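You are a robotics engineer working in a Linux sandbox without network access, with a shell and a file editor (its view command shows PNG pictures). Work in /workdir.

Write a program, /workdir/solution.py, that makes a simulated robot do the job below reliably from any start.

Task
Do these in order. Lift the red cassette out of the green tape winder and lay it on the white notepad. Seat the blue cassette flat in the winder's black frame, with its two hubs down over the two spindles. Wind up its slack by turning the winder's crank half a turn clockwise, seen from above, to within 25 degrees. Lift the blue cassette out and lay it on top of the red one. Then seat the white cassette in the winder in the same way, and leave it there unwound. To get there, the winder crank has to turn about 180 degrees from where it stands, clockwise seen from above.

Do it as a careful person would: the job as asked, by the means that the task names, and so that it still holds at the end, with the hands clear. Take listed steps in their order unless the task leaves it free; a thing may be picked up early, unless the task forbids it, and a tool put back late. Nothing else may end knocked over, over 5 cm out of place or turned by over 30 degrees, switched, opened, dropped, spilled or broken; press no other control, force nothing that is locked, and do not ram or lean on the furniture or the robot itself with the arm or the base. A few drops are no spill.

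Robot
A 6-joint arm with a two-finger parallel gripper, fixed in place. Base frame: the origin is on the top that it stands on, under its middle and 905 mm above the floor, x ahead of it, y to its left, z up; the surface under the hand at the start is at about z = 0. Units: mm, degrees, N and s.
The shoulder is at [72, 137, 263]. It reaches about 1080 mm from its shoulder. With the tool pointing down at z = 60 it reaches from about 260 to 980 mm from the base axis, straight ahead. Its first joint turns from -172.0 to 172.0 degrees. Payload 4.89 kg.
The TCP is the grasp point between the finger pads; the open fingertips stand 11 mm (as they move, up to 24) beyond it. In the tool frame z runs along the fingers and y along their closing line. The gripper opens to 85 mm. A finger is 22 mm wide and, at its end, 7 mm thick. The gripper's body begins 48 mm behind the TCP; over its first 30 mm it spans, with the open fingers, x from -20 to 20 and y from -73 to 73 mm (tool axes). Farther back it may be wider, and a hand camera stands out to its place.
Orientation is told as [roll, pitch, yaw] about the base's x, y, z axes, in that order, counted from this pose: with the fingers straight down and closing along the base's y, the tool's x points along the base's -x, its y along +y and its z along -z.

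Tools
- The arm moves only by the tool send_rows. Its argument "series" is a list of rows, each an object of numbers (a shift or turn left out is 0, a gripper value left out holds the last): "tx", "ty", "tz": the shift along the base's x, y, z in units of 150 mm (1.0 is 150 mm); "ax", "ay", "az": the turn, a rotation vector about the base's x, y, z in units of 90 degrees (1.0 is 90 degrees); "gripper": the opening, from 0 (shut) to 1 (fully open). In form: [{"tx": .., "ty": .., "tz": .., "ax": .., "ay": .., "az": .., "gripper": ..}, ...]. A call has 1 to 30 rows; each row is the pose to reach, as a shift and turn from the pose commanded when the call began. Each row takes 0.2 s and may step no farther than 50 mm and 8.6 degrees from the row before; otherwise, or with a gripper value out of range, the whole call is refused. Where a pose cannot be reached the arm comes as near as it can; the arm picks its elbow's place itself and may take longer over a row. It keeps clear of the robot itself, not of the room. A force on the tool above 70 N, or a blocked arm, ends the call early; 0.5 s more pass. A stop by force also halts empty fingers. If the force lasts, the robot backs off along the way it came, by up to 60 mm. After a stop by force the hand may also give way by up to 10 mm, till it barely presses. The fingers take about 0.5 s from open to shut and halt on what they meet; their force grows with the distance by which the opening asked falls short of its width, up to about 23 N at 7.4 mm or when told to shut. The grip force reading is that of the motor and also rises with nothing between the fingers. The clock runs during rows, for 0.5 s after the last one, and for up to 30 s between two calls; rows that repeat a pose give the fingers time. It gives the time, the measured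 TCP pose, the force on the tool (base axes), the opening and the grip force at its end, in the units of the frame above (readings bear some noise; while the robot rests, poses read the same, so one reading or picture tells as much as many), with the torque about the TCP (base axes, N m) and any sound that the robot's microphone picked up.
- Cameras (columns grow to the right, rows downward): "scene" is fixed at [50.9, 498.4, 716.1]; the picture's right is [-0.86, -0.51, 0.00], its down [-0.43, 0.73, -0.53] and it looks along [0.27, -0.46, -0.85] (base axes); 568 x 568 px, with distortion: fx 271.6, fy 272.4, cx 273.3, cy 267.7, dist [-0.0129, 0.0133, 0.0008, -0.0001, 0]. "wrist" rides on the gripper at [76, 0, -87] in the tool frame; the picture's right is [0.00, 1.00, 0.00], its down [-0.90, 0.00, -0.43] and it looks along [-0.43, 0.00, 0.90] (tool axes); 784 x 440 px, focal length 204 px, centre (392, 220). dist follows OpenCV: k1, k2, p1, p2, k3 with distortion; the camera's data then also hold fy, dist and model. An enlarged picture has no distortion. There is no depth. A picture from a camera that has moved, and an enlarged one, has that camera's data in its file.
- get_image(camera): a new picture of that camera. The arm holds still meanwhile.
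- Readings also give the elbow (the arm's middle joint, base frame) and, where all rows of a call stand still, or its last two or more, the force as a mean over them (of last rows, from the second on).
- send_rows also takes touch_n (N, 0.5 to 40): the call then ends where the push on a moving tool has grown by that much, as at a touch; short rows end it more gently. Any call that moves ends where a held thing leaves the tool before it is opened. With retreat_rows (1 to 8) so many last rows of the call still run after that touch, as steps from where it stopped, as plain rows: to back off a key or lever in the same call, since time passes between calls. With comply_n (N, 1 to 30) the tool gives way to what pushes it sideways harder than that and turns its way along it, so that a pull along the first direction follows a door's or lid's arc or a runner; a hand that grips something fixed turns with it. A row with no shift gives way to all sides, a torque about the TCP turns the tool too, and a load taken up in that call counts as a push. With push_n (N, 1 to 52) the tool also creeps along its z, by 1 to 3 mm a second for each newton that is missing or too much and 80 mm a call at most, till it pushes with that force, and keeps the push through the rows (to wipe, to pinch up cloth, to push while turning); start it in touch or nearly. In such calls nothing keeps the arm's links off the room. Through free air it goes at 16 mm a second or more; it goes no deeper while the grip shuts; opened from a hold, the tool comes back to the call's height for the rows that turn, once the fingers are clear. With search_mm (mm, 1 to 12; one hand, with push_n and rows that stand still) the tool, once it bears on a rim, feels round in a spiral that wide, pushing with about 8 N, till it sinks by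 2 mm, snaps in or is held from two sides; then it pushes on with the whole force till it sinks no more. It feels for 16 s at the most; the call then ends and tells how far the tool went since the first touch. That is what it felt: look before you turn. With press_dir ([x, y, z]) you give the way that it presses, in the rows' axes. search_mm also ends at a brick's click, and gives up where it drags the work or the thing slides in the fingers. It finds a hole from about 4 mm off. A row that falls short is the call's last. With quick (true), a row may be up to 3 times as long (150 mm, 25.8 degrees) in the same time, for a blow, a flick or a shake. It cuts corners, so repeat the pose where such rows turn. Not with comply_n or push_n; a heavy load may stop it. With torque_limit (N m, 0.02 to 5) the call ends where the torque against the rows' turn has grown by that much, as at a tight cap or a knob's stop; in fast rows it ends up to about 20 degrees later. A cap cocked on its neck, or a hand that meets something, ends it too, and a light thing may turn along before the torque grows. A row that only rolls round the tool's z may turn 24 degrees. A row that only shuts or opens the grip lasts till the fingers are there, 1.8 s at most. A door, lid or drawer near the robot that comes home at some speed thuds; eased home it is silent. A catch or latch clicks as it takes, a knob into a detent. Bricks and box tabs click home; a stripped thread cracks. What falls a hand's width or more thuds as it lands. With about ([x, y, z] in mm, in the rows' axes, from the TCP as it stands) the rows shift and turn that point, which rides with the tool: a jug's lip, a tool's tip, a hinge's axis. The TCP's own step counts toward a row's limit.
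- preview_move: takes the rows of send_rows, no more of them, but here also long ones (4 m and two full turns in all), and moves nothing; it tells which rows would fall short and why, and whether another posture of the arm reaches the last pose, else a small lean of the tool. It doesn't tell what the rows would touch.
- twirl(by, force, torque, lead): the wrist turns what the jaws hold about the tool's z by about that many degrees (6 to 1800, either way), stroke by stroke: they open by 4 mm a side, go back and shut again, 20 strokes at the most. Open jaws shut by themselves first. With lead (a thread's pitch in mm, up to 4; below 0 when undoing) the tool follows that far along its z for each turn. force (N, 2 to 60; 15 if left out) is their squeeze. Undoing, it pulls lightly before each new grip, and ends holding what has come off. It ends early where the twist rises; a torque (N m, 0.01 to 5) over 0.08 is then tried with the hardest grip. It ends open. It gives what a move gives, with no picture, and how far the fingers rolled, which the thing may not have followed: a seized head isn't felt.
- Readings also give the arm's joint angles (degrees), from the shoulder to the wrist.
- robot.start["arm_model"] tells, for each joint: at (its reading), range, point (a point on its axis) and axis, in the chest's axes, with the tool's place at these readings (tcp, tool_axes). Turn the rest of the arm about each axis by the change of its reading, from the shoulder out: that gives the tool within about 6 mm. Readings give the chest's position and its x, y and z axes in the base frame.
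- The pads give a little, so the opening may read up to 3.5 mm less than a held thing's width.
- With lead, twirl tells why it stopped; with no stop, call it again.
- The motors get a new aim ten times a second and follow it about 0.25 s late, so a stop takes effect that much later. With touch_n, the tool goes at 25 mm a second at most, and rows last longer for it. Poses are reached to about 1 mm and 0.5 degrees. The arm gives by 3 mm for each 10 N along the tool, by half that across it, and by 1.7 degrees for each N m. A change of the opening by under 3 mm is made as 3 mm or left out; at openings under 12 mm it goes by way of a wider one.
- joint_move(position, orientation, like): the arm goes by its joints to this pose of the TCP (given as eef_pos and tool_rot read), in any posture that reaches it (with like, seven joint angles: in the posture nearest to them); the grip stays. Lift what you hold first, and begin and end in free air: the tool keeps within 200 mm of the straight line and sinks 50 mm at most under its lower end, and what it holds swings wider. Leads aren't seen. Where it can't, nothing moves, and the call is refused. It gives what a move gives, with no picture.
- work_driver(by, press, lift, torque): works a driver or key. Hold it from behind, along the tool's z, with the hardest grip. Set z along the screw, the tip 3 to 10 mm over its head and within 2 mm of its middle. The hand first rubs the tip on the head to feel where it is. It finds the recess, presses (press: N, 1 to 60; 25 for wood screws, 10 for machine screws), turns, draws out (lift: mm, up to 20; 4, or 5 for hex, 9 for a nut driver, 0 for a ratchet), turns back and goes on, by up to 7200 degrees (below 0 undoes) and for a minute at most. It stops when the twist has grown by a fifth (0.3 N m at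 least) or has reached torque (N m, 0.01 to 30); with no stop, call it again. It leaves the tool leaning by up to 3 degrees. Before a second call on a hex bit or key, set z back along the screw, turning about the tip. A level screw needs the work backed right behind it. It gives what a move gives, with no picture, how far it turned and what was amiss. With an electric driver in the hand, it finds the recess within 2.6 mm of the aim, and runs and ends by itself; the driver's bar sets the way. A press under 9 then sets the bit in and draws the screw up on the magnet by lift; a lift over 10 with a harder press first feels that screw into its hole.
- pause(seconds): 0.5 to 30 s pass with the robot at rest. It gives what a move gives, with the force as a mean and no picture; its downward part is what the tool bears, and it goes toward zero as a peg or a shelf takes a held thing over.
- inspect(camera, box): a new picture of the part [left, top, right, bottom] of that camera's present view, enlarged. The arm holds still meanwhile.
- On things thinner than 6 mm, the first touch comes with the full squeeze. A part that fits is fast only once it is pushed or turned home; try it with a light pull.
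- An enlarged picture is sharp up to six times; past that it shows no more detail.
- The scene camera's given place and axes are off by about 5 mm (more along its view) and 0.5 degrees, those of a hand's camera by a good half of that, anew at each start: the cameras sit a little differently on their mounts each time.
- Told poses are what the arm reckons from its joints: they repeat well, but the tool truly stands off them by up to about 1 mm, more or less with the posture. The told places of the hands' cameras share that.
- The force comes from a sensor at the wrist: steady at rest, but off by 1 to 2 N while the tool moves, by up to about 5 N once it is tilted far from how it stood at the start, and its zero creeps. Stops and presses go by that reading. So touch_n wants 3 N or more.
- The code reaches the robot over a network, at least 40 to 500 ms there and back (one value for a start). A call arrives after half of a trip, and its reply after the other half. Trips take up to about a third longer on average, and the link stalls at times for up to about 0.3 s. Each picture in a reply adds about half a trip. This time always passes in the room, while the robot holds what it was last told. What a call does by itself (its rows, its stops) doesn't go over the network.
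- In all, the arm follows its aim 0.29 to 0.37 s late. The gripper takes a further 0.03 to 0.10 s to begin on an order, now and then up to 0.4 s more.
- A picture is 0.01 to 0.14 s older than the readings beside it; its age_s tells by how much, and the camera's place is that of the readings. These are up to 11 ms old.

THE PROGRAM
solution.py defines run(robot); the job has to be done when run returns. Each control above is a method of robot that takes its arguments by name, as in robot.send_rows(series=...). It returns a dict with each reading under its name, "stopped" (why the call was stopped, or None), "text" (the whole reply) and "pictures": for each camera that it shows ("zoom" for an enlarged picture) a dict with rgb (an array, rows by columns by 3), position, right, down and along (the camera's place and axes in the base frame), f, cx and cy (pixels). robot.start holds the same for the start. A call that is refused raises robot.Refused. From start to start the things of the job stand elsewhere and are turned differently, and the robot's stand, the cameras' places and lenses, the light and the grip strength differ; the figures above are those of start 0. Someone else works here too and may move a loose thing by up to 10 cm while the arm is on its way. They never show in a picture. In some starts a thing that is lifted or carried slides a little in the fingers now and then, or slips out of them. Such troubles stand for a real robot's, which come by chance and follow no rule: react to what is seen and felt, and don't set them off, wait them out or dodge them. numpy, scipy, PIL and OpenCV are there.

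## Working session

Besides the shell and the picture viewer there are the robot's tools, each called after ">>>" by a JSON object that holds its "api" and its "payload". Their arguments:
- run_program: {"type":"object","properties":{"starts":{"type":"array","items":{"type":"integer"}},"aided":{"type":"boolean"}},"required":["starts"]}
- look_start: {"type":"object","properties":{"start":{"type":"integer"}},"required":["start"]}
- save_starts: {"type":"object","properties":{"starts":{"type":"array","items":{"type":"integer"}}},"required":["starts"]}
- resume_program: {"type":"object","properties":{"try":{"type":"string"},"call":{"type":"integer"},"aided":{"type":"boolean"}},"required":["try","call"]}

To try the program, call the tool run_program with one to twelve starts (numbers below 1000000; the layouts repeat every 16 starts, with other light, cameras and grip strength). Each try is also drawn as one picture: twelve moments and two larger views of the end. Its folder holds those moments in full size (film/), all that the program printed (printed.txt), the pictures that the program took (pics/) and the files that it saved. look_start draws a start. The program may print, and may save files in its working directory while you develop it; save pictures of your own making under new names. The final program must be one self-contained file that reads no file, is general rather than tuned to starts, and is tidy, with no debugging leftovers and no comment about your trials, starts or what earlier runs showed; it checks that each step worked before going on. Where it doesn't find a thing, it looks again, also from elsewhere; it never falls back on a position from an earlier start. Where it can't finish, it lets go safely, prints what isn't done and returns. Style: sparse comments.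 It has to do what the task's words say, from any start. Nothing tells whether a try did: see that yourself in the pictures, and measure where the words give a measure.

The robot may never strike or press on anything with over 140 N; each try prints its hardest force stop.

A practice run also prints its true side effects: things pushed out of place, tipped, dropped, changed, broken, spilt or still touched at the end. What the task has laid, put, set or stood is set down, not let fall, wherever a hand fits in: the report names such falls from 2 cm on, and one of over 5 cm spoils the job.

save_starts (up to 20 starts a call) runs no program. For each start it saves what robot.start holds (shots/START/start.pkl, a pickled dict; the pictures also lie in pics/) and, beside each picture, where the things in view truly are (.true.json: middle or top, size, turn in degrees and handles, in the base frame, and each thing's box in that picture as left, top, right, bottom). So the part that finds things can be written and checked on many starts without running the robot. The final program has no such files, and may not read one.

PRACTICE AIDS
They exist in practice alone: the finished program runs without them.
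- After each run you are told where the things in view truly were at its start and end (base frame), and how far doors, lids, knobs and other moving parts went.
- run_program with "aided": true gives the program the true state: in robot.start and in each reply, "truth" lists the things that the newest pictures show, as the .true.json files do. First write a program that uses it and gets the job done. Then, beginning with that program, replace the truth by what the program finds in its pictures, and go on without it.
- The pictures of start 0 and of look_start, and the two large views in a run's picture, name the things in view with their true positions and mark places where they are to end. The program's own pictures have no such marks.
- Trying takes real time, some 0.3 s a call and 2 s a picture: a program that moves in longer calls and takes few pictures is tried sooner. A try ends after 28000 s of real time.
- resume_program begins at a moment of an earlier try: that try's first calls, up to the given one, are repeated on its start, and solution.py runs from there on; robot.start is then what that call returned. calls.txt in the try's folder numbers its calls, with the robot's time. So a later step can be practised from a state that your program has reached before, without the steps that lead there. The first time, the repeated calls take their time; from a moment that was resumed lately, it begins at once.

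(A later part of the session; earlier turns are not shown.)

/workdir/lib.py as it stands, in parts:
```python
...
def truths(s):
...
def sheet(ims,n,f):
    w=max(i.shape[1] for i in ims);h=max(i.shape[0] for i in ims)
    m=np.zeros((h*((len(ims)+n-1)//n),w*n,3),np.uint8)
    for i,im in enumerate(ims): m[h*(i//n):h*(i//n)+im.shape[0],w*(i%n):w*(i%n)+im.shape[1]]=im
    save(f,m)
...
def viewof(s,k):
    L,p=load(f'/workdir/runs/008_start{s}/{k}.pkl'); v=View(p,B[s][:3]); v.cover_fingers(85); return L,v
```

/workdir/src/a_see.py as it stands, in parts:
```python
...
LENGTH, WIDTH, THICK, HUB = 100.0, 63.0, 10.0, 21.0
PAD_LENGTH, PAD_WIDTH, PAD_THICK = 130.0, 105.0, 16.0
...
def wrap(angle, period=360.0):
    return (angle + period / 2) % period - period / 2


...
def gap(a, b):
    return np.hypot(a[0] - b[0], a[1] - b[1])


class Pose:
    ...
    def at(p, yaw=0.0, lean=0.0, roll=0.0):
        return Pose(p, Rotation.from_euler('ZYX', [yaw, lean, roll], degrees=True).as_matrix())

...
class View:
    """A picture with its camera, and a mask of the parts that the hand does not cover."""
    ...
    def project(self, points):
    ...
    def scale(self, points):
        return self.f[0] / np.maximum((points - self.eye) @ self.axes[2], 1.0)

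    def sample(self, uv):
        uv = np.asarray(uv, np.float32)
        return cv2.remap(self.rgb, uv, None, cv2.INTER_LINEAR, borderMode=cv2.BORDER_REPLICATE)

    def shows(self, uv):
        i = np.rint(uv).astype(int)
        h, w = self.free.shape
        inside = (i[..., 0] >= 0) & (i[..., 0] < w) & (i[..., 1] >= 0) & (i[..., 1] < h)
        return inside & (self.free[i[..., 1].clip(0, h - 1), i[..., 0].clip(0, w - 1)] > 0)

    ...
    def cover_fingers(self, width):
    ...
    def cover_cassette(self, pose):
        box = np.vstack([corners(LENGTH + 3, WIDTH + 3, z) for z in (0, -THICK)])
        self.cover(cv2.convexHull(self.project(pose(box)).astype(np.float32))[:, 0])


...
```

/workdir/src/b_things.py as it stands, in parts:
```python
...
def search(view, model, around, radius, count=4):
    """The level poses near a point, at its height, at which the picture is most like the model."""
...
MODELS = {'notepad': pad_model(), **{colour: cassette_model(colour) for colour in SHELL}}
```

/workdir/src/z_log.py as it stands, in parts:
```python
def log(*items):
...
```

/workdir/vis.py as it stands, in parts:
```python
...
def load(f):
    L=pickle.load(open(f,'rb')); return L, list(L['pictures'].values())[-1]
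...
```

```bash
cd /workdir && ls runs | tail -30 && ls runs/011_start6 && ls runs/011_start6/pics | head -80 && cat runs/011_start0/log.txt | cut -c1-190 | head -150
```

```text
002_start0
003_start0
004_start0
005_start0
006_start6
007_start0
008_start0
008_start10
008_start12
008_start14
008_start15
008_start20
008_start3
008_start5
008_start6
008_start8
009_start0
010_start0
011_start0
011_start10
011_start6
012_start0
013_start0
calls.txt
film
film.png
log.txt
pics
printed.txt
solution.py
000_scene.json
000_scene.png
000_wrist.json
000_wrist.png
001_wrist.json
001_wrist.png
003_wrist.json
003_wrist.png
006_wrist.json
006_wrist.png
008_wrist.json
008_wrist.png
011_wrist.json
011_wrist.png
013_wrist.json
013_wrist.png
014_wrist.json
014_wrist.png
015_wrist.json
015_wrist.png
018_wrist.json
018_wrist.png
021_wrist.json
021_wrist.png
024_wrist.json
024_wrist.png
026_zoom.json
026_zoom.png
030_zoom.json
030_zoom.png
033_zoom.json
033_zoom.png
036_zoom.json
036_zoom.png
042_zoom.json
042_zoom.png
048_zoom.json
048_zoom.png
051_zoom.json
051_zoom.png
052_zoom.json
052_zoom.png
053_wrist.json
053_wrist.png
055_wrist.json
055_wrist.png
058_wrist.json
058_wrist.png
060_zoom.json
060_zoom.png
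061_zoom.json
061_zoom.png
062_wrist.json
062_wrist.png
065_wrist.json
065_wrist.png
067_wrist.json
067_wrist.png
070_zoom.json
070_zoom.png
071_zoom.json
071_zoom.png
072_wrist.json
072_wrist.png
074_wrist.json
074_wrist.png
077_wrist.json
077_wrist.png
079_zoom.json
079_zoom.png
080_zoom.json
080_zoom.png
081_wrist.json
081_wrist.png
084_wrist.json
084_wrist.png
086_wrist.json
086_wrist.png
090_zoom.json
090_zoom.png
rows 8 [517.2 -64.1 265.4][0.0 0.1 0.0] [-0.1 0.3 0.4] 85.10  3.90
spot notepad 0.54 s0.52 v0.74 [348.8 57.1 16.0][68.9 -0.1 -0.0]
spot notepad 0.53 s1.00 v0.62 [332.4 49.9 15.3][158.9 -0.0 0.1]
spot blue 0.85 s0.77 v1.00 [553.9 33.0 1.7][39.3 -3.6 1.1]
spot white 0.50 s0.82 v0.64 [739.0 69.7 15.3][112.0 -3.6 -4.0]
spot white 0.46 s0.81 v0.63 [734.5 68.0 20.2][112.9 -4.5 -3.2]
no white
rows 5 [528.6 -157.0 229.7][-16.4 -0.1 0.1] [-0.9 0.2 -0.3] 85.10  12.60
spot white 0.75 s0.81 v1.00 [739.1 67.8 15.2][107.0 1.7 -2.5]
rows 5 [517.4 -183.5 170.1][-0.3 0.2 -0.2] [0.3 0.2 0.0] 85.10  17.50
spot red 0.69 s0.99 v1.00 [517.5 -201.2 47.7][180.0 0.1 0.7]
rows 29 [516.5 -199.5 114.3][-162.0 0.0 -0.1] [-0.5 0.0 0.2] 85.10  25.00
rows 8 [517.3 -200.8 107.9][-179.9 0.1 0.1] [-0.1 -0.1 0.0] 85.10  27.60
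rows 19 [516.5 -200.8 107.5][-90.5 -0.2 0.2] [-0.2 -0.3 0.1] 85.10  33.00
rows 20 [516.1 -200.9 108.3][0.1 -0.2 0.1] [-0.2 -0.1 -0.4] 85.10  38.50
rows 4 [516.7 -202.0 86.9][0.1 0.2 -0.1] [-0.5 -0.3 0.6] 33.70  41.10
rows 16 [516.9 -201.3 72.2][0.1 0.1 -0.1] [-0.3 0.0 0.5] 34.10 stopped in row 11: the force on the tool changed by as much as was asked; t 44.10
rows 3 [516.7 -200.7 101.9][0.1 0.1 -0.1] [0.3 -0.2 -0.5] 33.70  45.70
calibrated [1.1 2.6 0.0 519.5 -200.2] 49.42 180.00 [0.0 -0.0 -0.2 -0.1 0.0 0.1 0.0 0.0 0.0]
rows 3 [519.2 -199.8 117.7][0.1 4.8 0.2] [-0.6 -0.1 -0.6] 71.90  47.40
spot red 0.66 s1.00 v1.00 [519.6 -200.4 49.2][180.0 0.0 0.5]
rows 2 [519.9 -200.6 117.8][-0.4 5.2 -0.1] [-0.7 -0.3 -0.4] 71.90  49.50
rows 12 [519.5 -200.6 63.0][0.1 4.7 0.2] [-0.1 0.0 0.5] 71.50  52.90
open 0 62.70 [-0.8 -1.0 4.0]
rows 5 [518.8 -200.2 77.0][0.1 5.4 0.2] [-0.2 0.2 -1.1] 62.70  56.70
held s1.00 v0.94 [518.4 -200.8 60.9][-179.9 -0.8 -0.7] [1.1 -0.7 -16.1][180.0 4.6 -0.5]
rows 15 [345.6 -55.8 115.0][-21.0 4.5 -0.5] [0.6 -0.8 -0.6] 62.70  61.30
held s1.00 v0.94 [345.4 -56.5 99.1][159.1 0.2 -0.1] [1.4 -0.6 -15.9][-179.9 4.7 -0.6]
spot notepad 0.54 s1.00 v0.86 [334.7 51.0 15.2][158.9 0.0 -0.0]
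rows 8 [334.9 51.2 115.0][-21.5 4.5 -0.5] [0.0 -0.5 -0.4] 62.70  65.00
rows 14 [334.6 51.8 54.9][-21.0 4.5 -0.6] [-0.8 -0.1 -0.7] 62.70  68.90
held s1.00 v0.94 [334.2 50.9 39.1][159.2 0.1 -0.0] [1.2 -0.8 -15.8][-179.9 4.6 -0.6]
rows 2 [334.8 51.6 52.0][-21.4 4.9 -0.2] [0.2 0.3 -0.6] 62.70  70.80
rows 9 [335.2 51.5 41.6][-21.5 4.8 -1.0] [-0.3 -0.6 0.6] 62.70 stopped in row 8: the force on the tool changed by as much as was asked; th 73.30
held s1.00 v0.94 [335.0 50.8 25.7][158.7 0.1 0.2] [1.4 -0.4 -15.9][-179.9 4.9 -0.8]
resting [-0.4 -0.1 0.2][-0.3 0.1 0.2]
open 72.00 71.90 [-0.3 0.0 0.7]
rows 9 [334.8 51.6 99.9][-21.0 4.8 -1.0] [-0.3 -0.3 -1.0] 71.90  78.50
spot red 0.84 s1.00 v1.00 [335.1 50.8 25.5][158.7 0.2 0.5]
lies red [-0.5 -0.1 0.0][-0.2 0.0 0.0]
rows 15 [554.1 32.5 117.1][39.1 -3.9 1.0] [-0.9 -0.2 0.4] 71.90  83.30
spot blue 0.88 s1.00 v1.00 [554.2 31.6 9.1][39.5 -0.1 0.5]
rows 2 [554.1 31.5 117.1][39.6 0.1 0.2] [-0.1 0.0 -0.1] 71.90  85.40
rows 20 [554.1 31.4 21.8][39.6 0.1 0.2] [0.1 -0.9 0.3] 71.90  90.40
open 0 62.70 [-0.1 0.0 -0.3]
rows 5 [553.6 31.3 37.3][39.6 -0.2 -0.2] [-0.1 0.1 -0.7] 62.70  94.20
held s1.00 v0.96 [554.3 30.9 24.8][39.5 -0.4 -0.1] [0.2 -0.7 -12.5][-0.1 -0.2 0.1]
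rows 30 [532.8 -116.2 110.9][-99.8 0.0 -0.5] [-0.5 -0.1 -0.2] 62.70  101.80
rows 19 [519.0 -200.6 111.9][-179.8 0.2 0.2] [0.2 0.2 -0.4] 62.70  106.50
held s0.96 v0.96 [518.9 -200.7 99.4][-179.8 -0.1 0.6] [0.2 0.0 -12.5][-0.0 -0.3 0.4]
winder s0.81 v0.48 [519.3 -200.5 39.1][179.7 0.3 0.1] [0.2 0.3 -0.3][-0.3 0.3 0.1]
rows 2 [519.9 -200.0 111.7][179.7 0.4 -0.5] [0.2 0.5 -0.6] 62.70  109.00
rows 9 [519.7 -201.2 74.8][-179.8 0.4 -0.4] [0.0 -0.5 0.1] 62.70  111.80
held s0.98 v0.96 [519.6 -201.1 62.2][-179.8 -0.0 0.1] [0.2 0.0 -12.6][-0.1 -0.4 0.5]
rows 2 [519.5 -200.1 73.6][-179.8 0.4 -0.4] [0.4 -0.5 -0.3] 62.70  113.80
rows 9 [519.4 -200.3 64.3][179.7 0.4 -0.4] [0.0 0.1 0.4] 62.70 stopped in row 7: the force on the tool changed by as much as was asked; th 116.10
held s0.99 v0.96 [519.3 -200.2 51.9][179.6 0.0 0.1] [0.2 0.0 -12.4][-0.1 -0.4 0.5]
resting [0.2 -0.0 2.5][-0.3 0.0 0.1]
open 72.00 71.90 [-0.1 -0.3 0.2]
rows 9 [519.3 -200.3 122.4][179.7 0.4 -0.4] [-0.1 -0.3 -0.9] 71.90  121.30
spot blue 0.62 s1.00 v1.00 [519.1 -201.0 49.6][179.5 -0.4 0.7]
lies blue [0.5 0.8 0.0][-0.5 0.0 0.0]
rows 5 [474.8 -110.0 139.1][-179.8 0.0 -0.1] [0.0 -0.9 -0.1] 40.00  124.10
winder s0.96 v1.00 [519.2 -200.3 40.2][180.0 -0.0 0.4] [0.3 0.1 0.8][-0.0 -0.0 0.4]
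knob 1.00
rows 2 [474.9 -110.2 139.1][-179.8 0.0 -0.1] [0.1 -0.8 0.0] 40.00  126.00
winder s0.95 v1.00 [519.2 -200.3 40.2][180.0 -0.1 0.4] [0.3 0.1 0.8][-0.0 -0.1 0.4]
knob 1.00
rows 30 [489.5 -111.0 119.8][-16.3 0.1 0.1] [0.0 -0.3 0.2] 40.00  133.60
rows 8 [491.2 -110.6 117.8][1.2 0.1 0.0] [-0.6 -0.4 0.5] 40.00  136.20
rows 2 [491.3 -110.6 117.8][0.8 -0.3 0.1] [-0.4 -0.7 0.1] 40.00  137.60
rows 9 [491.6 -110.5 81.0][0.8 0.1 -0.1] [-0.7 -0.1 0.6] 40.00  140.40
open 0 13.20 [-1.6 0.6 0.5]
rows 30 [540.8 -91.6 81.0][-139.7 -0.4 -0.3] [-4.6 3.5 1.2] 13.20  149.20
rows 9 [547.3 -109.5 81.2][-178.9 0.1 0.1] [-2.4 3.4 0.1] 13.20  152.00
open 40 40.00 [0.0 0.1 0.0]
rows 5 [548.8 -111.2 116.3][-178.9 0.1 0.1] [-0.4 -0.3 0.6] 40.00  156.30
rows 4 [473.9 -110.3 140.0][179.6 0.2 0.3] [0.9 -0.2 0.3] 40.00  158.10
winder s0.95 v1.00 [519.4 -200.3 40.2][179.8 -0.1 0.4] [0.1 0.1 0.8][-0.2 -0.1 0.4]
knob 180.00
rows 29 [514.5 -191.9 119.5][-18.1 4.4 -0.1] [-0.2 0.3 -0.7] 71.90  165.50
rows 8 [519.2 -200.5 117.5][-0.5 5.0 0.1] [-0.2 -0.2 0.9] 71.90  168.10
spot blue 0.59 s1.00 v1.00 [519.2 -201.0 49.1][179.4 0.2 0.1]
rows 2 [518.9 -201.4 117.2][-0.5 5.0 0.1] [-0.1 0.2 0.6] 71.90  170.20
rows 12 [519.0 -201.6 63.9][-0.5 5.0 0.1] [-0.1 -0.3 0.6] 71.90  173.60
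open 0 49.30 [-1.6 16.9 18.5]
open 58.30 58.30 [0.5 -0.3 -0.2]
rows 4 [519.0 -200.9 88.3][-0.9 4.9 -0.1] [0.4 -0.3 -0.3] 58.30  180.80
rows 4 [519.3 -200.8 117.6][-0.9 4.9 -0.1] [0.0 0.1 -0.2] 72.40  182.60
spot blue 0.63 s1.00 v1.00 [521.0 -203.8 49.3][179.7 0.2 0.3]
rows 2 [521.0 -203.9 117.5][-0.2 5.2 0.3] [0.3 -0.1 0.0] 72.40  184.70
rows 12 [520.9 -203.9 63.7][-0.2 4.9 -0.1] [-0.2 -0.3 0.6] 72.40  188.10
open 0 62.70 [-1.4 -0.4 4.1]
rows 5 [521.0 -203.9 78.0][-0.2 5.4 -0.2] [-0.7 -0.8 -1.0] 62.70  191.90
held s1.00 v0.94 [520.8 -204.5 62.7][179.7 -0.2 0.0] [1.2 -0.5 -15.3][179.9 5.2 -0.2]
rows 15 [347.4 -55.0 113.7][-21.4 4.6 -0.2] [0.1 -0.2 -0.2] 62.70  196.50
held s1.00 v0.94 [347.2 -55.6 98.2][158.6 0.6 -0.0] [1.2 -0.6 -15.4][179.9 5.2 -0.2]
spot red 0.83 s1.00 v1.00 [335.1 51.1 25.7][158.8 0.1 -0.2]
rows 8 [335.4 51.8 113.4][-20.9 5.3 -0.1] [0.5 -0.4 -0.7] 62.70  200.50
rows 11 [335.6 51.9 64.6][-21.4 5.3 -0.1] [-0.4 0.1 -0.2] 62.70  203.70
held s1.00 v0.94 [335.5 51.5 49.0][158.5 -0.1 -0.1] [1.5 -0.4 -15.6][179.9 5.2 -0.2]
rows 2 [335.6 51.9 62.3][-21.4 4.9 -0.4] [-0.7 -0.2 0.0] 62.70  205.70
rows 9 [335.4 51.3 51.0][-20.9 5.2 -0.2] [-0.5 -0.6 5.7] 62.70 stopped in row 8: the force on the tool changed by as much as was asked; th 208.30
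held s1.00 v0.94 [335.0 50.4 35.3][159.1 0.1 -0.9] [1.4 -0.9 -15.6][-180.0 5.3 -1.1]
resting [-0.2 0.8 -0.1][0.3 0.1 -0.9]
open 72.00 71.90 [0.5 -0.1 0.0]
rows 9 [335.4 51.2 108.6][-20.9 5.1 -0.2] [0.2 -0.4 -0.5] 71.90  213.40
spot blue 0.88 s1.00 v1.00 [335.4 50.4 34.9][159.1 0.3 0.3]
lies blue [-0.3 0.7 -0.0][0.3 0.0 0.0]
rows 18 [743.4 71.1 117.3][-72.8 0.2 -0.1] [-1.1 -0.1 0.3] 71.90  218.80
spot white 0.86 s0.99 v1.00 [747.7 72.0 9.0][108.9 0.2 0.4]
rows 2 [747.7 72.2 117.5][-71.6 0.2 -0.1] [-0.2 0.2 -0.1] 71.90  221.10
rows 21 [748.4 72.5 22.0][-71.1 -0.3 -0.0] [0.0 -0.7 0.8] 71.90  226.30
open 0 62.70 [0.2 -0.6 0.5]
rows 5 [747.3 71.9 37.0][-71.1 0.2 0.0] [0.3 -0.1 -0.9] 62.70  230.20
held s0.98 v0.93 [747.2 72.3 24.3][108.9 -0.3 0.1] [-0.4 0.0 -12.7][-180.0 -0.1 0.1]
rows 29 [519.4 -200.3 111.5][0.2 -0.1 0.3] [0.0 0.5 -0.6] 62.70  237.60
held s1.00 v0.93 [519.1 -200.8 98.4][-179.8 -0.1 -0.4] [-0.3 -0.5 -13.1][180.0 -0.2 -0.1]
winder s0.86 v0.45 [520.2 -205.2 39.4][179.8 0.0 -0.1] [-0.7 5.0 -0.1][-0.2 0.0 -0.1]
rows 2 [520.9 -204.1 111.1][-0.3 -0.4 -0.2] [-0.2 -0.2 -0.4] 62.70  240.10
rows 9 [521.0 -205.5 75.9][-0.3 -0.4 -0.2] [-0.7 -0.5 0.3] 62.70  242.80
held s1.00 v0.93 [520.5 -206.0 62.9][179.7 0.1 0.1] [-0.5 -0.4 -13.0][180.0 -0.3 -0.1]
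rows 2 [520.4 -204.4 73.7][0.2 -0.1 0.3] [0.3 -1.1 0.5] 62.70  244.80
rows 9 [520.3 -204.6 64.3][-0.3 -0.4 -0.1] [0.2 0.2 1.1] 62.70 stopped in row 8: the force on the tool changed by as much as was asked; th 247.30
held s1.00 v0.93 [519.9 -205.2 51.1][179.7 0.2 -0.0] [-0.5 -0.5 -13.2][180.0 -0.2 -0.1]
resting [0.4 -0.1 1.7][-0.1 0.2 -0.0]
open 72.00 71.90 [0.1 0.1 0.6]
rows 9 [520.1 -204.4 121.9][-0.3 -0.4 -0.1] [-0.2 0.5 -0.4] 71.90  252.40
spot white 0.68 s1.00 v1.00 [520.0 -205.0 48.7][179.7 -0.0 0.3]
lies white [0.5 -0.2 0.0][-0.1 0.0 0.0]
rows 4 [520.5 -204.5 200.0][-0.3 -0.4 -0.1] [0.1 -0.5 0.1] 71.90  255.00
```

View /workdir/start0/pics/000_scene.png

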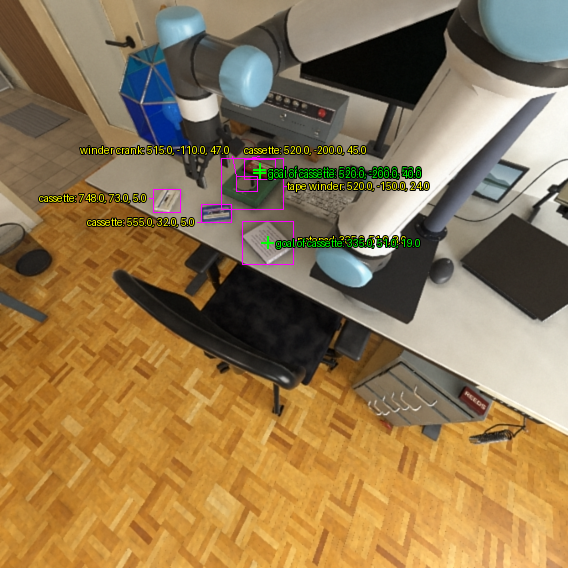

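View /workdir/runs/011_start6/pics/052_zoom.png

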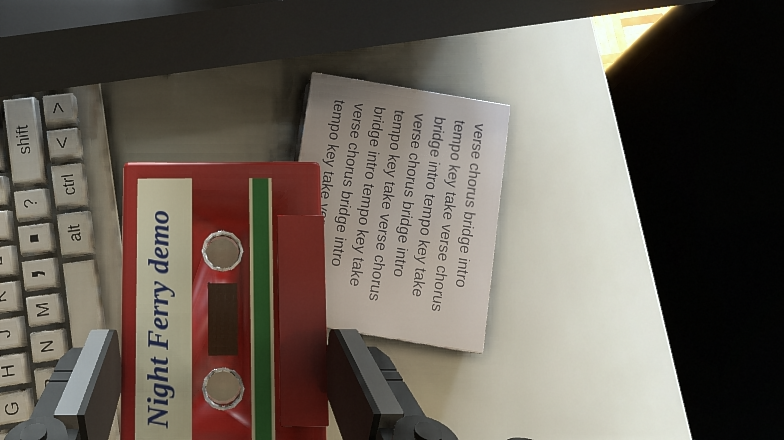

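```bash
cd /workdir && cat runs/011_start6/pics/052_zoom.json; echo; cat runs/011_start6/log.txt | cut -c1-170 | sed -n 1,75p; cat vis.py; cat runs/011_start6/calls.txt | sed -n 45,56p
```

```text
{"position": [247.2, -90.7, 229.7], "right": [0.1445, 0.9895, 0.0105], "down": [0.986, -0.1431, -0.086], "along": [-0.0835, 0.0228, -0.9963], "f": 443.9, "cx": 210.1, "cy": 276.6, "age_s": 0.02}
rows 4 [523.2 -56.7 335.4][0.1 0.0 0.0] [0.2 0.1 0.3] 85.10  2.80
no notepad
rows 7 [534.2 -149.8 230.4][-15.9 0.2 0.2] [-0.5 0.5 0.6] 85.10  5.60
spot notepad 0.37 s0.72 v0.65 [350.5 -198.8 16.1][90.1 0.0 -0.0]
no notepad
rows 9 [654.8 3.2 230.1][0.6 -0.3 -0.2] [0.1 -0.1 0.1] 85.10  8.90
no notepad
rows 7 [594.4 135.6 230.1][12.7 0.0 0.1] [0.0 0.1 0.2] 85.10  11.70
no notepad
rows 10 [403.4 4.3 229.8][0.6 14.9 0.0] [0.5 -0.2 1.1] 85.10  15.20
spot notepad 0.51 s1.00 v1.00 [210.1 11.8 10.7][162.1 0.5 -0.4]
spot blue 0.82 s0.73 v1.00 [479.4 30.0 6.0][117.3 0.0 4.2]
no white
rows 2 [403.5 4.4 229.8][0.6 14.9 -0.1] [0.3 0.1 0.8] 85.10  22.00
no white
rows 7 [367.9 -147.3 230.6][-21.7 15.2 -0.1] [0.0 0.2 0.7] 85.10  27.10
no white
rows 8 [534.4 -150.0 229.8][-15.7 0.2 0.3] [-0.3 0.1 0.0] 85.10  32.20
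spot white 0.58 s0.85 v0.90 [725.6 38.0 1.5][-72.8 0.9 0.5]
rows 5 [523.2 -176.3 170.1][-0.1 0.0 -0.1] [0.1 0.6 0.6] 85.10  36.60
spot red 0.69 s0.94 v1.00 [523.0 -196.4 44.5][-179.9 0.2 1.1]
rows 29 [522.6 -194.6 108.8][-162.2 -0.1 -0.3] [0.0 0.4 0.2] 85.10  43.70
rows 8 [523.5 -196.6 102.9][-179.6 -0.1 0.1] [-0.1 0.5 0.4] 85.10  46.20
rows 19 [523.3 -196.1 102.8][-90.1 -0.2 0.3] [0.3 0.6 0.7] 85.10  51.20
rows 20 [522.6 -196.5 102.3][0.2 0.0 0.0] [-0.1 0.1 0.4] 85.10  56.30
rows 4 [522.5 -196.4 80.6][0.2 0.1 0.0] [0.2 0.0 0.9] 33.60  58.20
rows 15 [523.5 -196.5 72.8][0.2 0.0 0.0] [0.4 0.2 1.1] 33.90 stopped in row 7: the force on the tool changed by as much as was asked; th 60.30
rows 2 [522.5 -196.3 96.2][-0.3 0.0 0.0] [-0.3 0.1 -0.4] 33.90  61.60
calibrated [-3.7 0.4 -6.1 520.4 -199.9] 49.99 -179.90 [-0.0 -0.1 0.1 -0.1 0.1 0.1 0.1 -0.0 -0.2]
rows 9 [540.7 -199.2 118.4][0.0 30.3 -0.2] [0.3 -0.6 1.5] 72.00  64.40
spot red 0.64 s0.98 v1.00 [520.7 -199.6 49.7][-179.8 0.1 2.1]
rows 2 [540.8 -200.5 118.2][0.1 29.8 -0.1] [0.6 -0.3 1.8] 72.00  66.10
rows 12 [539.8 -199.2 66.6][0.1 29.8 -0.1] [0.2 -0.4 1.7] 72.00  69.40
open 0 62.70 [-0.1 0.1 5.1]
rows 5 [540.0 -200.1 80.9][0.5 29.8 0.1] [0.9 -0.7 1.0] 62.70  73.00
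held s0.99 v1.00 [520.5 -199.8 63.6][-179.4 0.3 0.7] [-8.3 0.5 -24.7][-179.8 30.1 0.9]
rows 20 [269.1 -92.2 116.6][-7.9 30.5 0.7] [0.7 -0.8 1.3] 62.70  78.10
held s0.99 v1.00 [249.6 -89.3 99.3][171.9 -0.3 -0.0] [-8.2 -0.1 -24.9][-179.9 30.2 0.6]
spot notepad 0.47 s0.53 v1.00 [186.7 78.3 15.8][0.2 -0.1 -0.1]
no notepad
no notepad
rows 9 [292.3 16.4 230.1][3.0 15.1 0.3] [0.4 -0.3 0.8] 62.70  82.00
spot notepad 0.39 s0.63 v0.76 [187.2 76.8 16.2][90.3 -0.1 0.0]
spot notepad 0.38 s0.68 v0.75 [199.6 89.5 16.0][0.3 0.0 -0.0]
no notepad
rows 11 [365.1 -151.5 230.3][-22.2 14.8 -0.1] [0.0 0.4 0.5] 62.70  85.70
spot notepad 0.50 s1.00 v1.00 [208.4 8.2 14.7][162.1 -0.0 -0.0]
rows 9 [265.4 -95.5 134.2][-7.8 30.2 0.5] [1.0 -1.0 1.5] 62.70  88.90
held s0.99 v1.00 [246.0 -92.5 116.7][172.1 -0.0 0.2] [-8.2 0.2 -25.0][-179.8 30.2 0.7]
spot notepad 0.48 s0.54 v1.00 [190.9 78.9 16.3][0.2 -0.1 0.1]
no notepad
no notepad
rows 9 [289.5 10.3 229.9][2.0 15.1 0.1] [-0.3 -0.1 0.3] 62.70  92.90
spot notepad 0.38 s0.65 v0.77 [187.4 76.6 16.1][90.2 -0.0 -0.0]
spot notepad 0.37 s0.69 v0.76 [199.9 89.2 16.1][0.2 -0.0 0.0]
no notepad
rows 10 [364.0 -151.7 230.1][-22.6 15.0 0.1] [0.2 -0.2 0.8] 62.70  96.30
spot notepad 0.50 s0.99 v1.00 [208.3 8.1 14.6][162.0 -0.1 -0.2]
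rows 9 [264.7 -96.0 134.3][-7.6 30.2 0.8] [0.6 -0.6 1.6] 62.70  99.50
held s0.96 v1.00 [245.4 -93.0 116.8][172.1 0.1 0.0] [-8.1 0.1 -25.0][-179.8 30.3 0.8]
spot notepad 0.49 s0.55 v1.00 [191.0 79.1 16.1][0.2 -0.1 -0.0]
no notepad
no notepad
rows 9 [288.9 10.4 230.0][2.1 15.0 0.1] [0.0 -0.4 0.0] 62.70  103.30
spot notepad 0.38 s0.64 v0.77 [187.9 76.5 16.6][90.2 -0.1 -0.1]
spot notepad 0.37 s0.71 v0.76 [200.1 89.5 15.7][0.2 -0.1 -0.1]
no notepad
rows 10 [365.2 -151.8 229.8][-22.7 14.6 -0.4] [0.2 0.3 0.6] 62.70  106.80
spot notepad 0.50 s0.99 v1.00 [208.3 8.1 14.6][162.1 -0.1 0.0]
rows 9 [264.8 -96.1 135.0][-7.7 30.7 0.9] [1.0 -0.7 1.1] 62.70  109.90
held s0.98 v1.00 [245.2 -93.1 117.8][172.0 -0.4 -0.1] [-8.2 -0.0 -24.9][-179.8 30.3 0.8]
spot notepad 0.49 s0.53 v1.00 [190.8 79.2 16.2][0.2 -0.1 0.1]
no notepad
no notepad
rows 9 [289.7 10.3 229.6][2.2 14.7 0.3] [0.1 -0.9 0.6] 62.70  113.70
import numpy as np, cv2, pickle
def load(f):
    L=pickle.load(open(f,'rb')); return L, list(L['pictures'].values())[-1]
def proj(c,P):
    d=np.asarray(P,float)-c['position']; z=d@c['along']
    return np.stack([c['cx']+c['f']*(d@c['right'])/z, c['cy']+c['f']*(d@c['down'])/z],-1)
def ray(c,uv):
    uv=np.asarray(uv,float)
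    return c['along']+((uv[...,0:1]-c['cx'])*c['right']+(uv[...,1:2]-c['cy'])*c['down'])/c['f']
def back(c,uv,z):
    r=ray(c,uv); return c['position']+r*((z-c['position'][2])/r[...,2:3])
def rect(c,ctr,yaw,z,half=(70,50),s=6,grid=True):
    a=np.radians(yaw); ex=np.array([np.cos(a),np.sin(a),0]); ey=np.array([-np.sin(a),np.cos(a),0])
    u=np.arange(-half[0]*s,half[0]*s+1)/s; v=-np.arange(-half[1]*s,half[1]*s+1)/s
    P=np.array([ctr[0],ctr[1],z])+u[None,:,None]*ex+v[:,None,None]*ey
    m=(proj(c,P)-0.5).astype(np.float32)
    im=cv2.remap(c['rgb'],m[...,0],m[...,1],cv2.INTER_CUBIC)
    if grid:
        for x in range(-half[0]//10*10,half[0]+1,10):
            for y in range(-half[1]//10*10,half[1]+1,10):
                cv2.circle(im,((x+half[0])*s,(half[1]-y)*s),2 if x and y else 3,(0,255,255),-1)
    return im
def save(f,im): cv2.imwrite(f,im[...,::-1])
45 85.7 s send_rows
46 85.8 s get_image
47 88.9 s send_rows
48 89.1 s inspect
49 89.5 s inspect
50 89.8 s get_image
51 92.9 s send_rows
52 93.0 s get_image
53 96.3 s send_rows
54 96.5 s get_image
55 99.5 s send_rows
56 99.7 s inspect
```

```bash
cd /workdir && cat >> lib.py <<'EOF'
def picview(png,mount=np.zeros(3),width=None):
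    from PIL import Image
    d=json.load(open(png[:-4]+'.json')); d['rgb']=np.array(Image.open(png).convert('RGB'))
    v=View(d,np.array(mount,float))
    if width: v.cover_fingers(width)
    return v
EOF
cat > t9.py <<'EOF'
from lib import *
ims=[]
def rectify(v,pose,half=(95,80),s=1.5):
    u=np.arange(-half[0]*s,half[0]*s)/s; w=-np.arange(-half[1]*s,half[1]*s)/s
    P=np.stack([*np.meshgrid(u,w),np.zeros((len(w),len(u)))],-1); uv=v.project(pose(P))
    return v.sample(uv), v.shows(uv), P
rows=[]
items=[(s,k,viewof(s,k)[1]) for s in S for k in ('surv1','pad')]
items+=[(6,'z',picview('runs/011_start6/pics/052_zoom.png',[-3.7,.4,-6.1]))]
for s,k,v in items:
    pose=truths(s)['notepad']
    im,sh,P=rectify(v,pose)
    t=np.log(im+20)
    pink=(t[...,0]+t[...,2])/2-t[...,1]; bg=t[...,2]-t[...,1]; rg=t[...,0]-t[...,1]
    inn=(abs(P[...,0])<60)&(abs(P[...,1])<48)&sh; out=((abs(P[...,0])>72)|(abs(P[...,1])>60))&sh
    if inn.sum()>100:
        print(s,k,'in',np.median(im[inn],0).round(),'out',np.median(im[out],0).round(),'d rg %.3f bg %.3f  light %.3f'%(np.median(rg[inn])-np.median(rg[out]),np.median(bg[inn])-np.median(bg[out]),np.median(t[inn].mean(1))-np.median(t[out].mean(1))))
    g=((pink-np.median(pink))*1500+128).clip(0,255)
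    ims.append(np.vstack([im,np.stack([g]*3,-1)]).astype(np.uint8))
sheet(ims,7,'tmp/pad.png')
EOF
python3 t9.py
```

```text
0 pad in [197. 184. 175.] out [159. 147. 125.] d rg -0.002 bg 0.090  light 0.228
3 pad in [145. 126. 116.] out [114.  95.  74.] d rg -0.015 bg 0.103  light 0.270
5 pad in [219. 212. 214.] out [148. 138. 118.] d rg -0.020 bg 0.094  light 0.416
6 pad in [124. 115. 105.] out [103.  97.  79.] d rg 0.008 bg 0.036  light 0.177
8 pad in [155. 143. 141.] out [123. 113. 101.] d rg 0.009 bg 0.070  light 0.226
10 pad in [146. 133. 121.] out [114. 102.  83.] d rg 0.003 bg 0.067  light 0.249
12 pad in [154. 149. 150.] out [118. 108.  90.] d rg -0.021 bg 0.109  light 0.314
14 pad in [182. 174. 172.] out [122. 110.  90.] d rg -0.024 bg 0.079  light 0.436
15 pad in [109.  89.  72.] out [86. 70. 52.] d rg 0.022 bg 0.049  light 0.208
20 pad in [177. 183. 198.] out [114. 108.  98.] d rg -0.031 bg 0.084  light 0.496
6 z in [156. 147. 138.] out [104.  90.  84.] d rg 0.033 bg 0.017  light 0.434
```

View /workdir/tmp/pad.png

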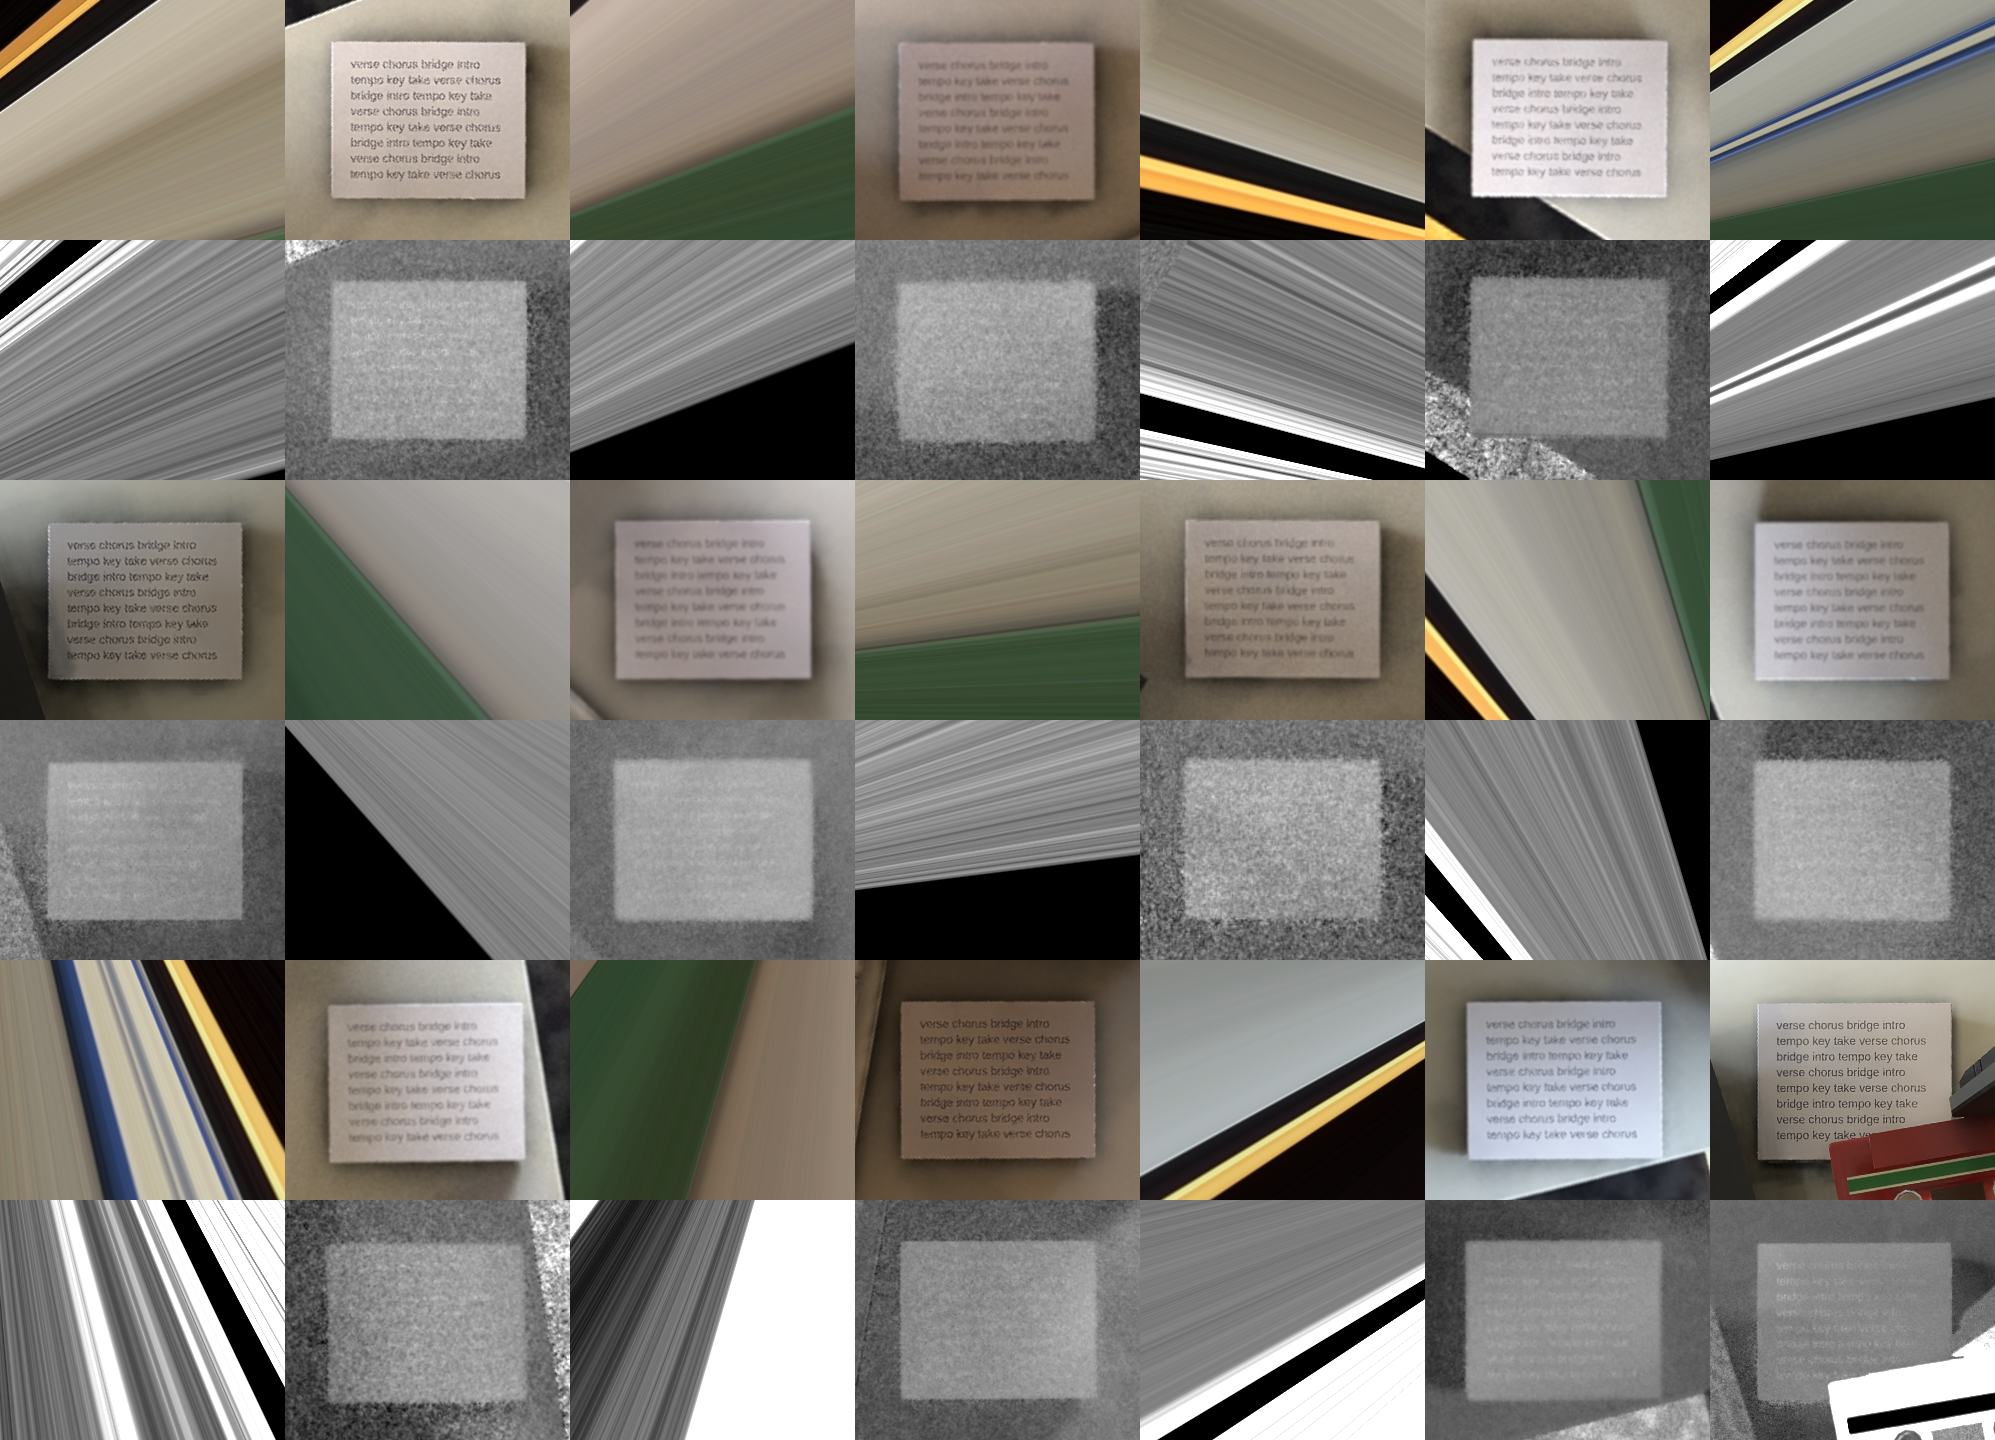

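```bash
cd /workdir && cat > ev.py <<'EOF'
from lib import *
import sys,time
from multiprocessing import Pool
def named(s):
    f=f'tmp/named{s%16}.pkl'
    try: return {k:Pose(*v) for k,v in pickle.load(open(f,'rb')).items()}
    except Exception: pass
    T=truths(s); out={'notepad':T['notepad']}
    cs=[v for k,v in T.items() if k!='notepad']
    v=picview(glob.glob(f'shots/{s%16}/pics/*scene.png')[0])
    def blue(p):
        c=v.sample(v.project(p(np.array([[[x,y,0] for x in range(-40,41,5)] for y in (-26,-22,0)],float)))).mean((0,1)); return c[2]/c[0]
    cs.sort(key=blue); out['white'],out['blue']=cs[0],cs[-1]
    assert len(cs)==2,(s,len(cs))
    pickle.dump({k:(v.p,v.R) for k,v in out.items()},open(f,'wb')); return out
def items():
    for s in S:
        for k in ('surv1','surv2','wind','pad','cas0','cas1'): yield s,k
    for s in range(16): yield s,'start'
    for k in ('052_zoom','053_wrist','055_wrist','058_wrist','060_zoom'): yield 6,k
def get(s,k):
    if k=='start':
        v=picview(glob.glob(f'shots/{s}/pics/*wrist.png')[0],width=85)
    elif k[0]=='0':
        v=picview(f'runs/011_start6/pics/{k}.png',[-3.7,.4,-6.1],62.7)
        tool=np.array([v.axes[1]*.9+v.axes[2]*.43,v.axes[0],-(-v.axes[1]*.43+v.axes[2]*.9)]).T
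        u,_,vt=np.linalg.svd(tool); R=u@vt
        if np.linalg.det(R)<0: R[:,0]*=-1
        h=Pose(v.eye-np.array([-3.7,.4,-6.1])@v.axes-R@np.array([-76,0,87]),R)
        v.cover_cassette(h*Pose.at([-8.2,0,-24.9],-179.9,30.2))
    else: v=viewof(s,k)[1]
    return v
def one(a):
    s,k,name=a; v=get(s,k); T=named(s)[name]; m=MODELS[name]
    d=v.axes[2]; c=v.eye+d*(-v.eye[2]/d[2])
    size=(PAD_LENGTH,PAD_WIDTH) if name=='notepad' else (LENGTH,WIDTH)
    g=np.stack(np.meshgrid(np.linspace(-.5,.5,9)*size[0],np.linspace(-.5,.5,9)*size[1],[0]),-1).reshape(-1,3)
    vis=v.shows(v.project(T(g))).mean()
    c=np.r_[v.eye[:2]+(c[:2]-v.eye[:2])*.7,T.p[2]]
    if vis>.3 and gap(c,T.p)>300: c=T.p+(c-T.p)*300/gap(c,T.p)
    t=time.process_time(); res=search(v,m,c,320); t=time.process_time()-t
    tr=(0,0,0);fa=(0,0,0)
    for l,p in res:
        r=(fit_level if name=='notepad' else fit_free)(v,m,p)
        ok=gap(r.pose.p,T.p)<(25 if k=='start' else 12) and abs(wrap(r.pose.yaw-T.yaw,m.period))<5
        x=(float(l),r.score,r.seen)
        if ok: tr=max(tr,x,key=lambda x:x[0]+x[1])
        elif r.seen>.5: fa=max(fa,x,key=lambda x:x[0]+x[1])
    return s,k,vis,float(v.scale(T.p)),tr,fa,t
if __name__=='__main__':
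    cv2.setNumThreads(1)
    for s in list(range(16))+S: named(s)
    for name in sys.argv[1:]:
        R=Pool().map(one,[(s,k,name) for s,k in items()])
        print(name,'time %.2f'%np.mean([r[-1] for r in R]))
        good=sorted([r for r in R if r[2]>.75],key=lambda r:r[4][0]+r[4][1])
        print(' true n',len(good),'likeness pct',np.percentile([r[4][0] for r in good],[5,25,50,75]).round(2))
        for r in good[:8]: print('   T',r[0],r[1],'vis %.2f sc %.2f'%r[2:4],np.round(r[4],2))
        print(' false max likeness',np.sort([r[5][0] for r in R])[-4:].round(2))
        for r in sorted(R,key=lambda r:-r[5][0]-r[5][1])[:5]: print('   F',r[0],r[1],'vis %.2f'%r[2],np.round(r[5],2))
EOF
nproc; time python3 ev.py notepad white blue
```

```text
2
notepad time 0.29
 true n 33 likeness pct [0.   0.55 0.6  0.65]
   T 6 052_zoom vis 0.83 sc 1.98 [0 0 0]
   T 6 053_wrist vis 0.83 sc 0.91 [0 0 0]
   T 6 060_zoom vis 0.83 sc 1.62 [0 0 0]
   T 9 start vis 1.00 sc 0.61 [0.45 0.98 1.  ]
   T 3 start vis 1.00 sc 0.65 [0.45 1.   1.  ]
   T 6 058_wrist vis 1.00 sc 0.71 [0.49 1.   1.  ]
   T 6 pad vis 1.00 sc 0.92 [0.5 1.  1. ]
   T 6 surv2 vis 1.00 sc 0.66 [0.53 1.   1.  ]
 false max likeness [0.51 0.51 0.52 0.54]
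   F 15 wind vis 0.00 [0.4  0.97 0.62]
   F 15 start vis 0.04 [0.4  0.96 0.68]
   F 5 wind vis 0.85 [0.37 0.92 0.66]
   F 14 start vis 0.38 [0.34 0.92 0.68]
   F 3 start vis 1.00 [0.41 0.81 1.  ]
white time 0.77
 true n 36 likeness pct [0.37 0.63 0.69 0.72]
   T 12 start vis 1.00 sc 0.52 [0 0 0]
   T 14 start vis 1.00 sc 0.38 [0 0 0]
   T 12 surv2 vis 0.75 sc 0.53 [0.49 0.67 0.88]
   T 13 start vis 1.00 sc 0.34 [0.59 0.77 1.  ]
   T 12 wind vis 0.93 sc 0.74 [0.65 0.72 0.96]
   T 12 surv1 vis 1.00 sc 0.63 [0.66 0.75 1.  ]
   T 4 start vis 1.00 sc 0.40 [0.6  0.81 1.  ]
   T 10 start vis 1.00 sc 0.60 [0.66 0.77 1.  ]
 false max likeness [0.51 0.52 0.55 0.67]
   F 14 start vis 1.00 [0.67 0.75 1.  ]
   F 12 start vis 1.00 [0.55 0.75 1.  ]
   F 12 cas0 vis 0.60 [0.38 0.86 0.64]
   F 20 cas0 vis 0.64 [0.44 0.79 0.62]
   F 5 cas1 vis 1.00 [0.51 0.7  1.  ]
blue time 0.74
 true n 53 likeness pct [0.62 0.72 0.77 0.81]
   T 7 start vis 0.83 sc 0.41 [0 0 0]
   T 14 wind vis 1.00 sc 0.85 [0.53 0.7  1.  ]
   T 9 start vis 0.91 sc 0.45 [0.6  0.68 0.99]
   T 8 surv2 vis 0.85 sc 0.52 [0.73 0.55 0.85]
   T 15 start vis 1.00 sc 0.52 [0.72 0.57 1.  ]
   T 12 surv2 vis 1.00 sc 0.55 [0.78 0.51 1.  ]
   T 14 surv2 vis 0.99 sc 0.58 [0.68 0.63 1.  ]
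   T 4 start vis 1.00 sc 0.45 [0.78 0.54 1.  ]
 false max likeness [0.53 0.53 0.53 0.64]
   F 7 start vis 0.83 [0.64 0.61 0.86]
   F 10 cas0 vis 1.00 [0.53 0.57 1.  ]
   F 8 cas0 vis 1.00 [0.53 0.54 1.  ]
   F 20 cas0 vis 1.00 [0.51 0.54 1.  ]
   F 8 cas1 vis 0.98 [0.5  0.54 1.  ]
real	1m29.853s
user	2m44.120s
sys	0m1.655s
```

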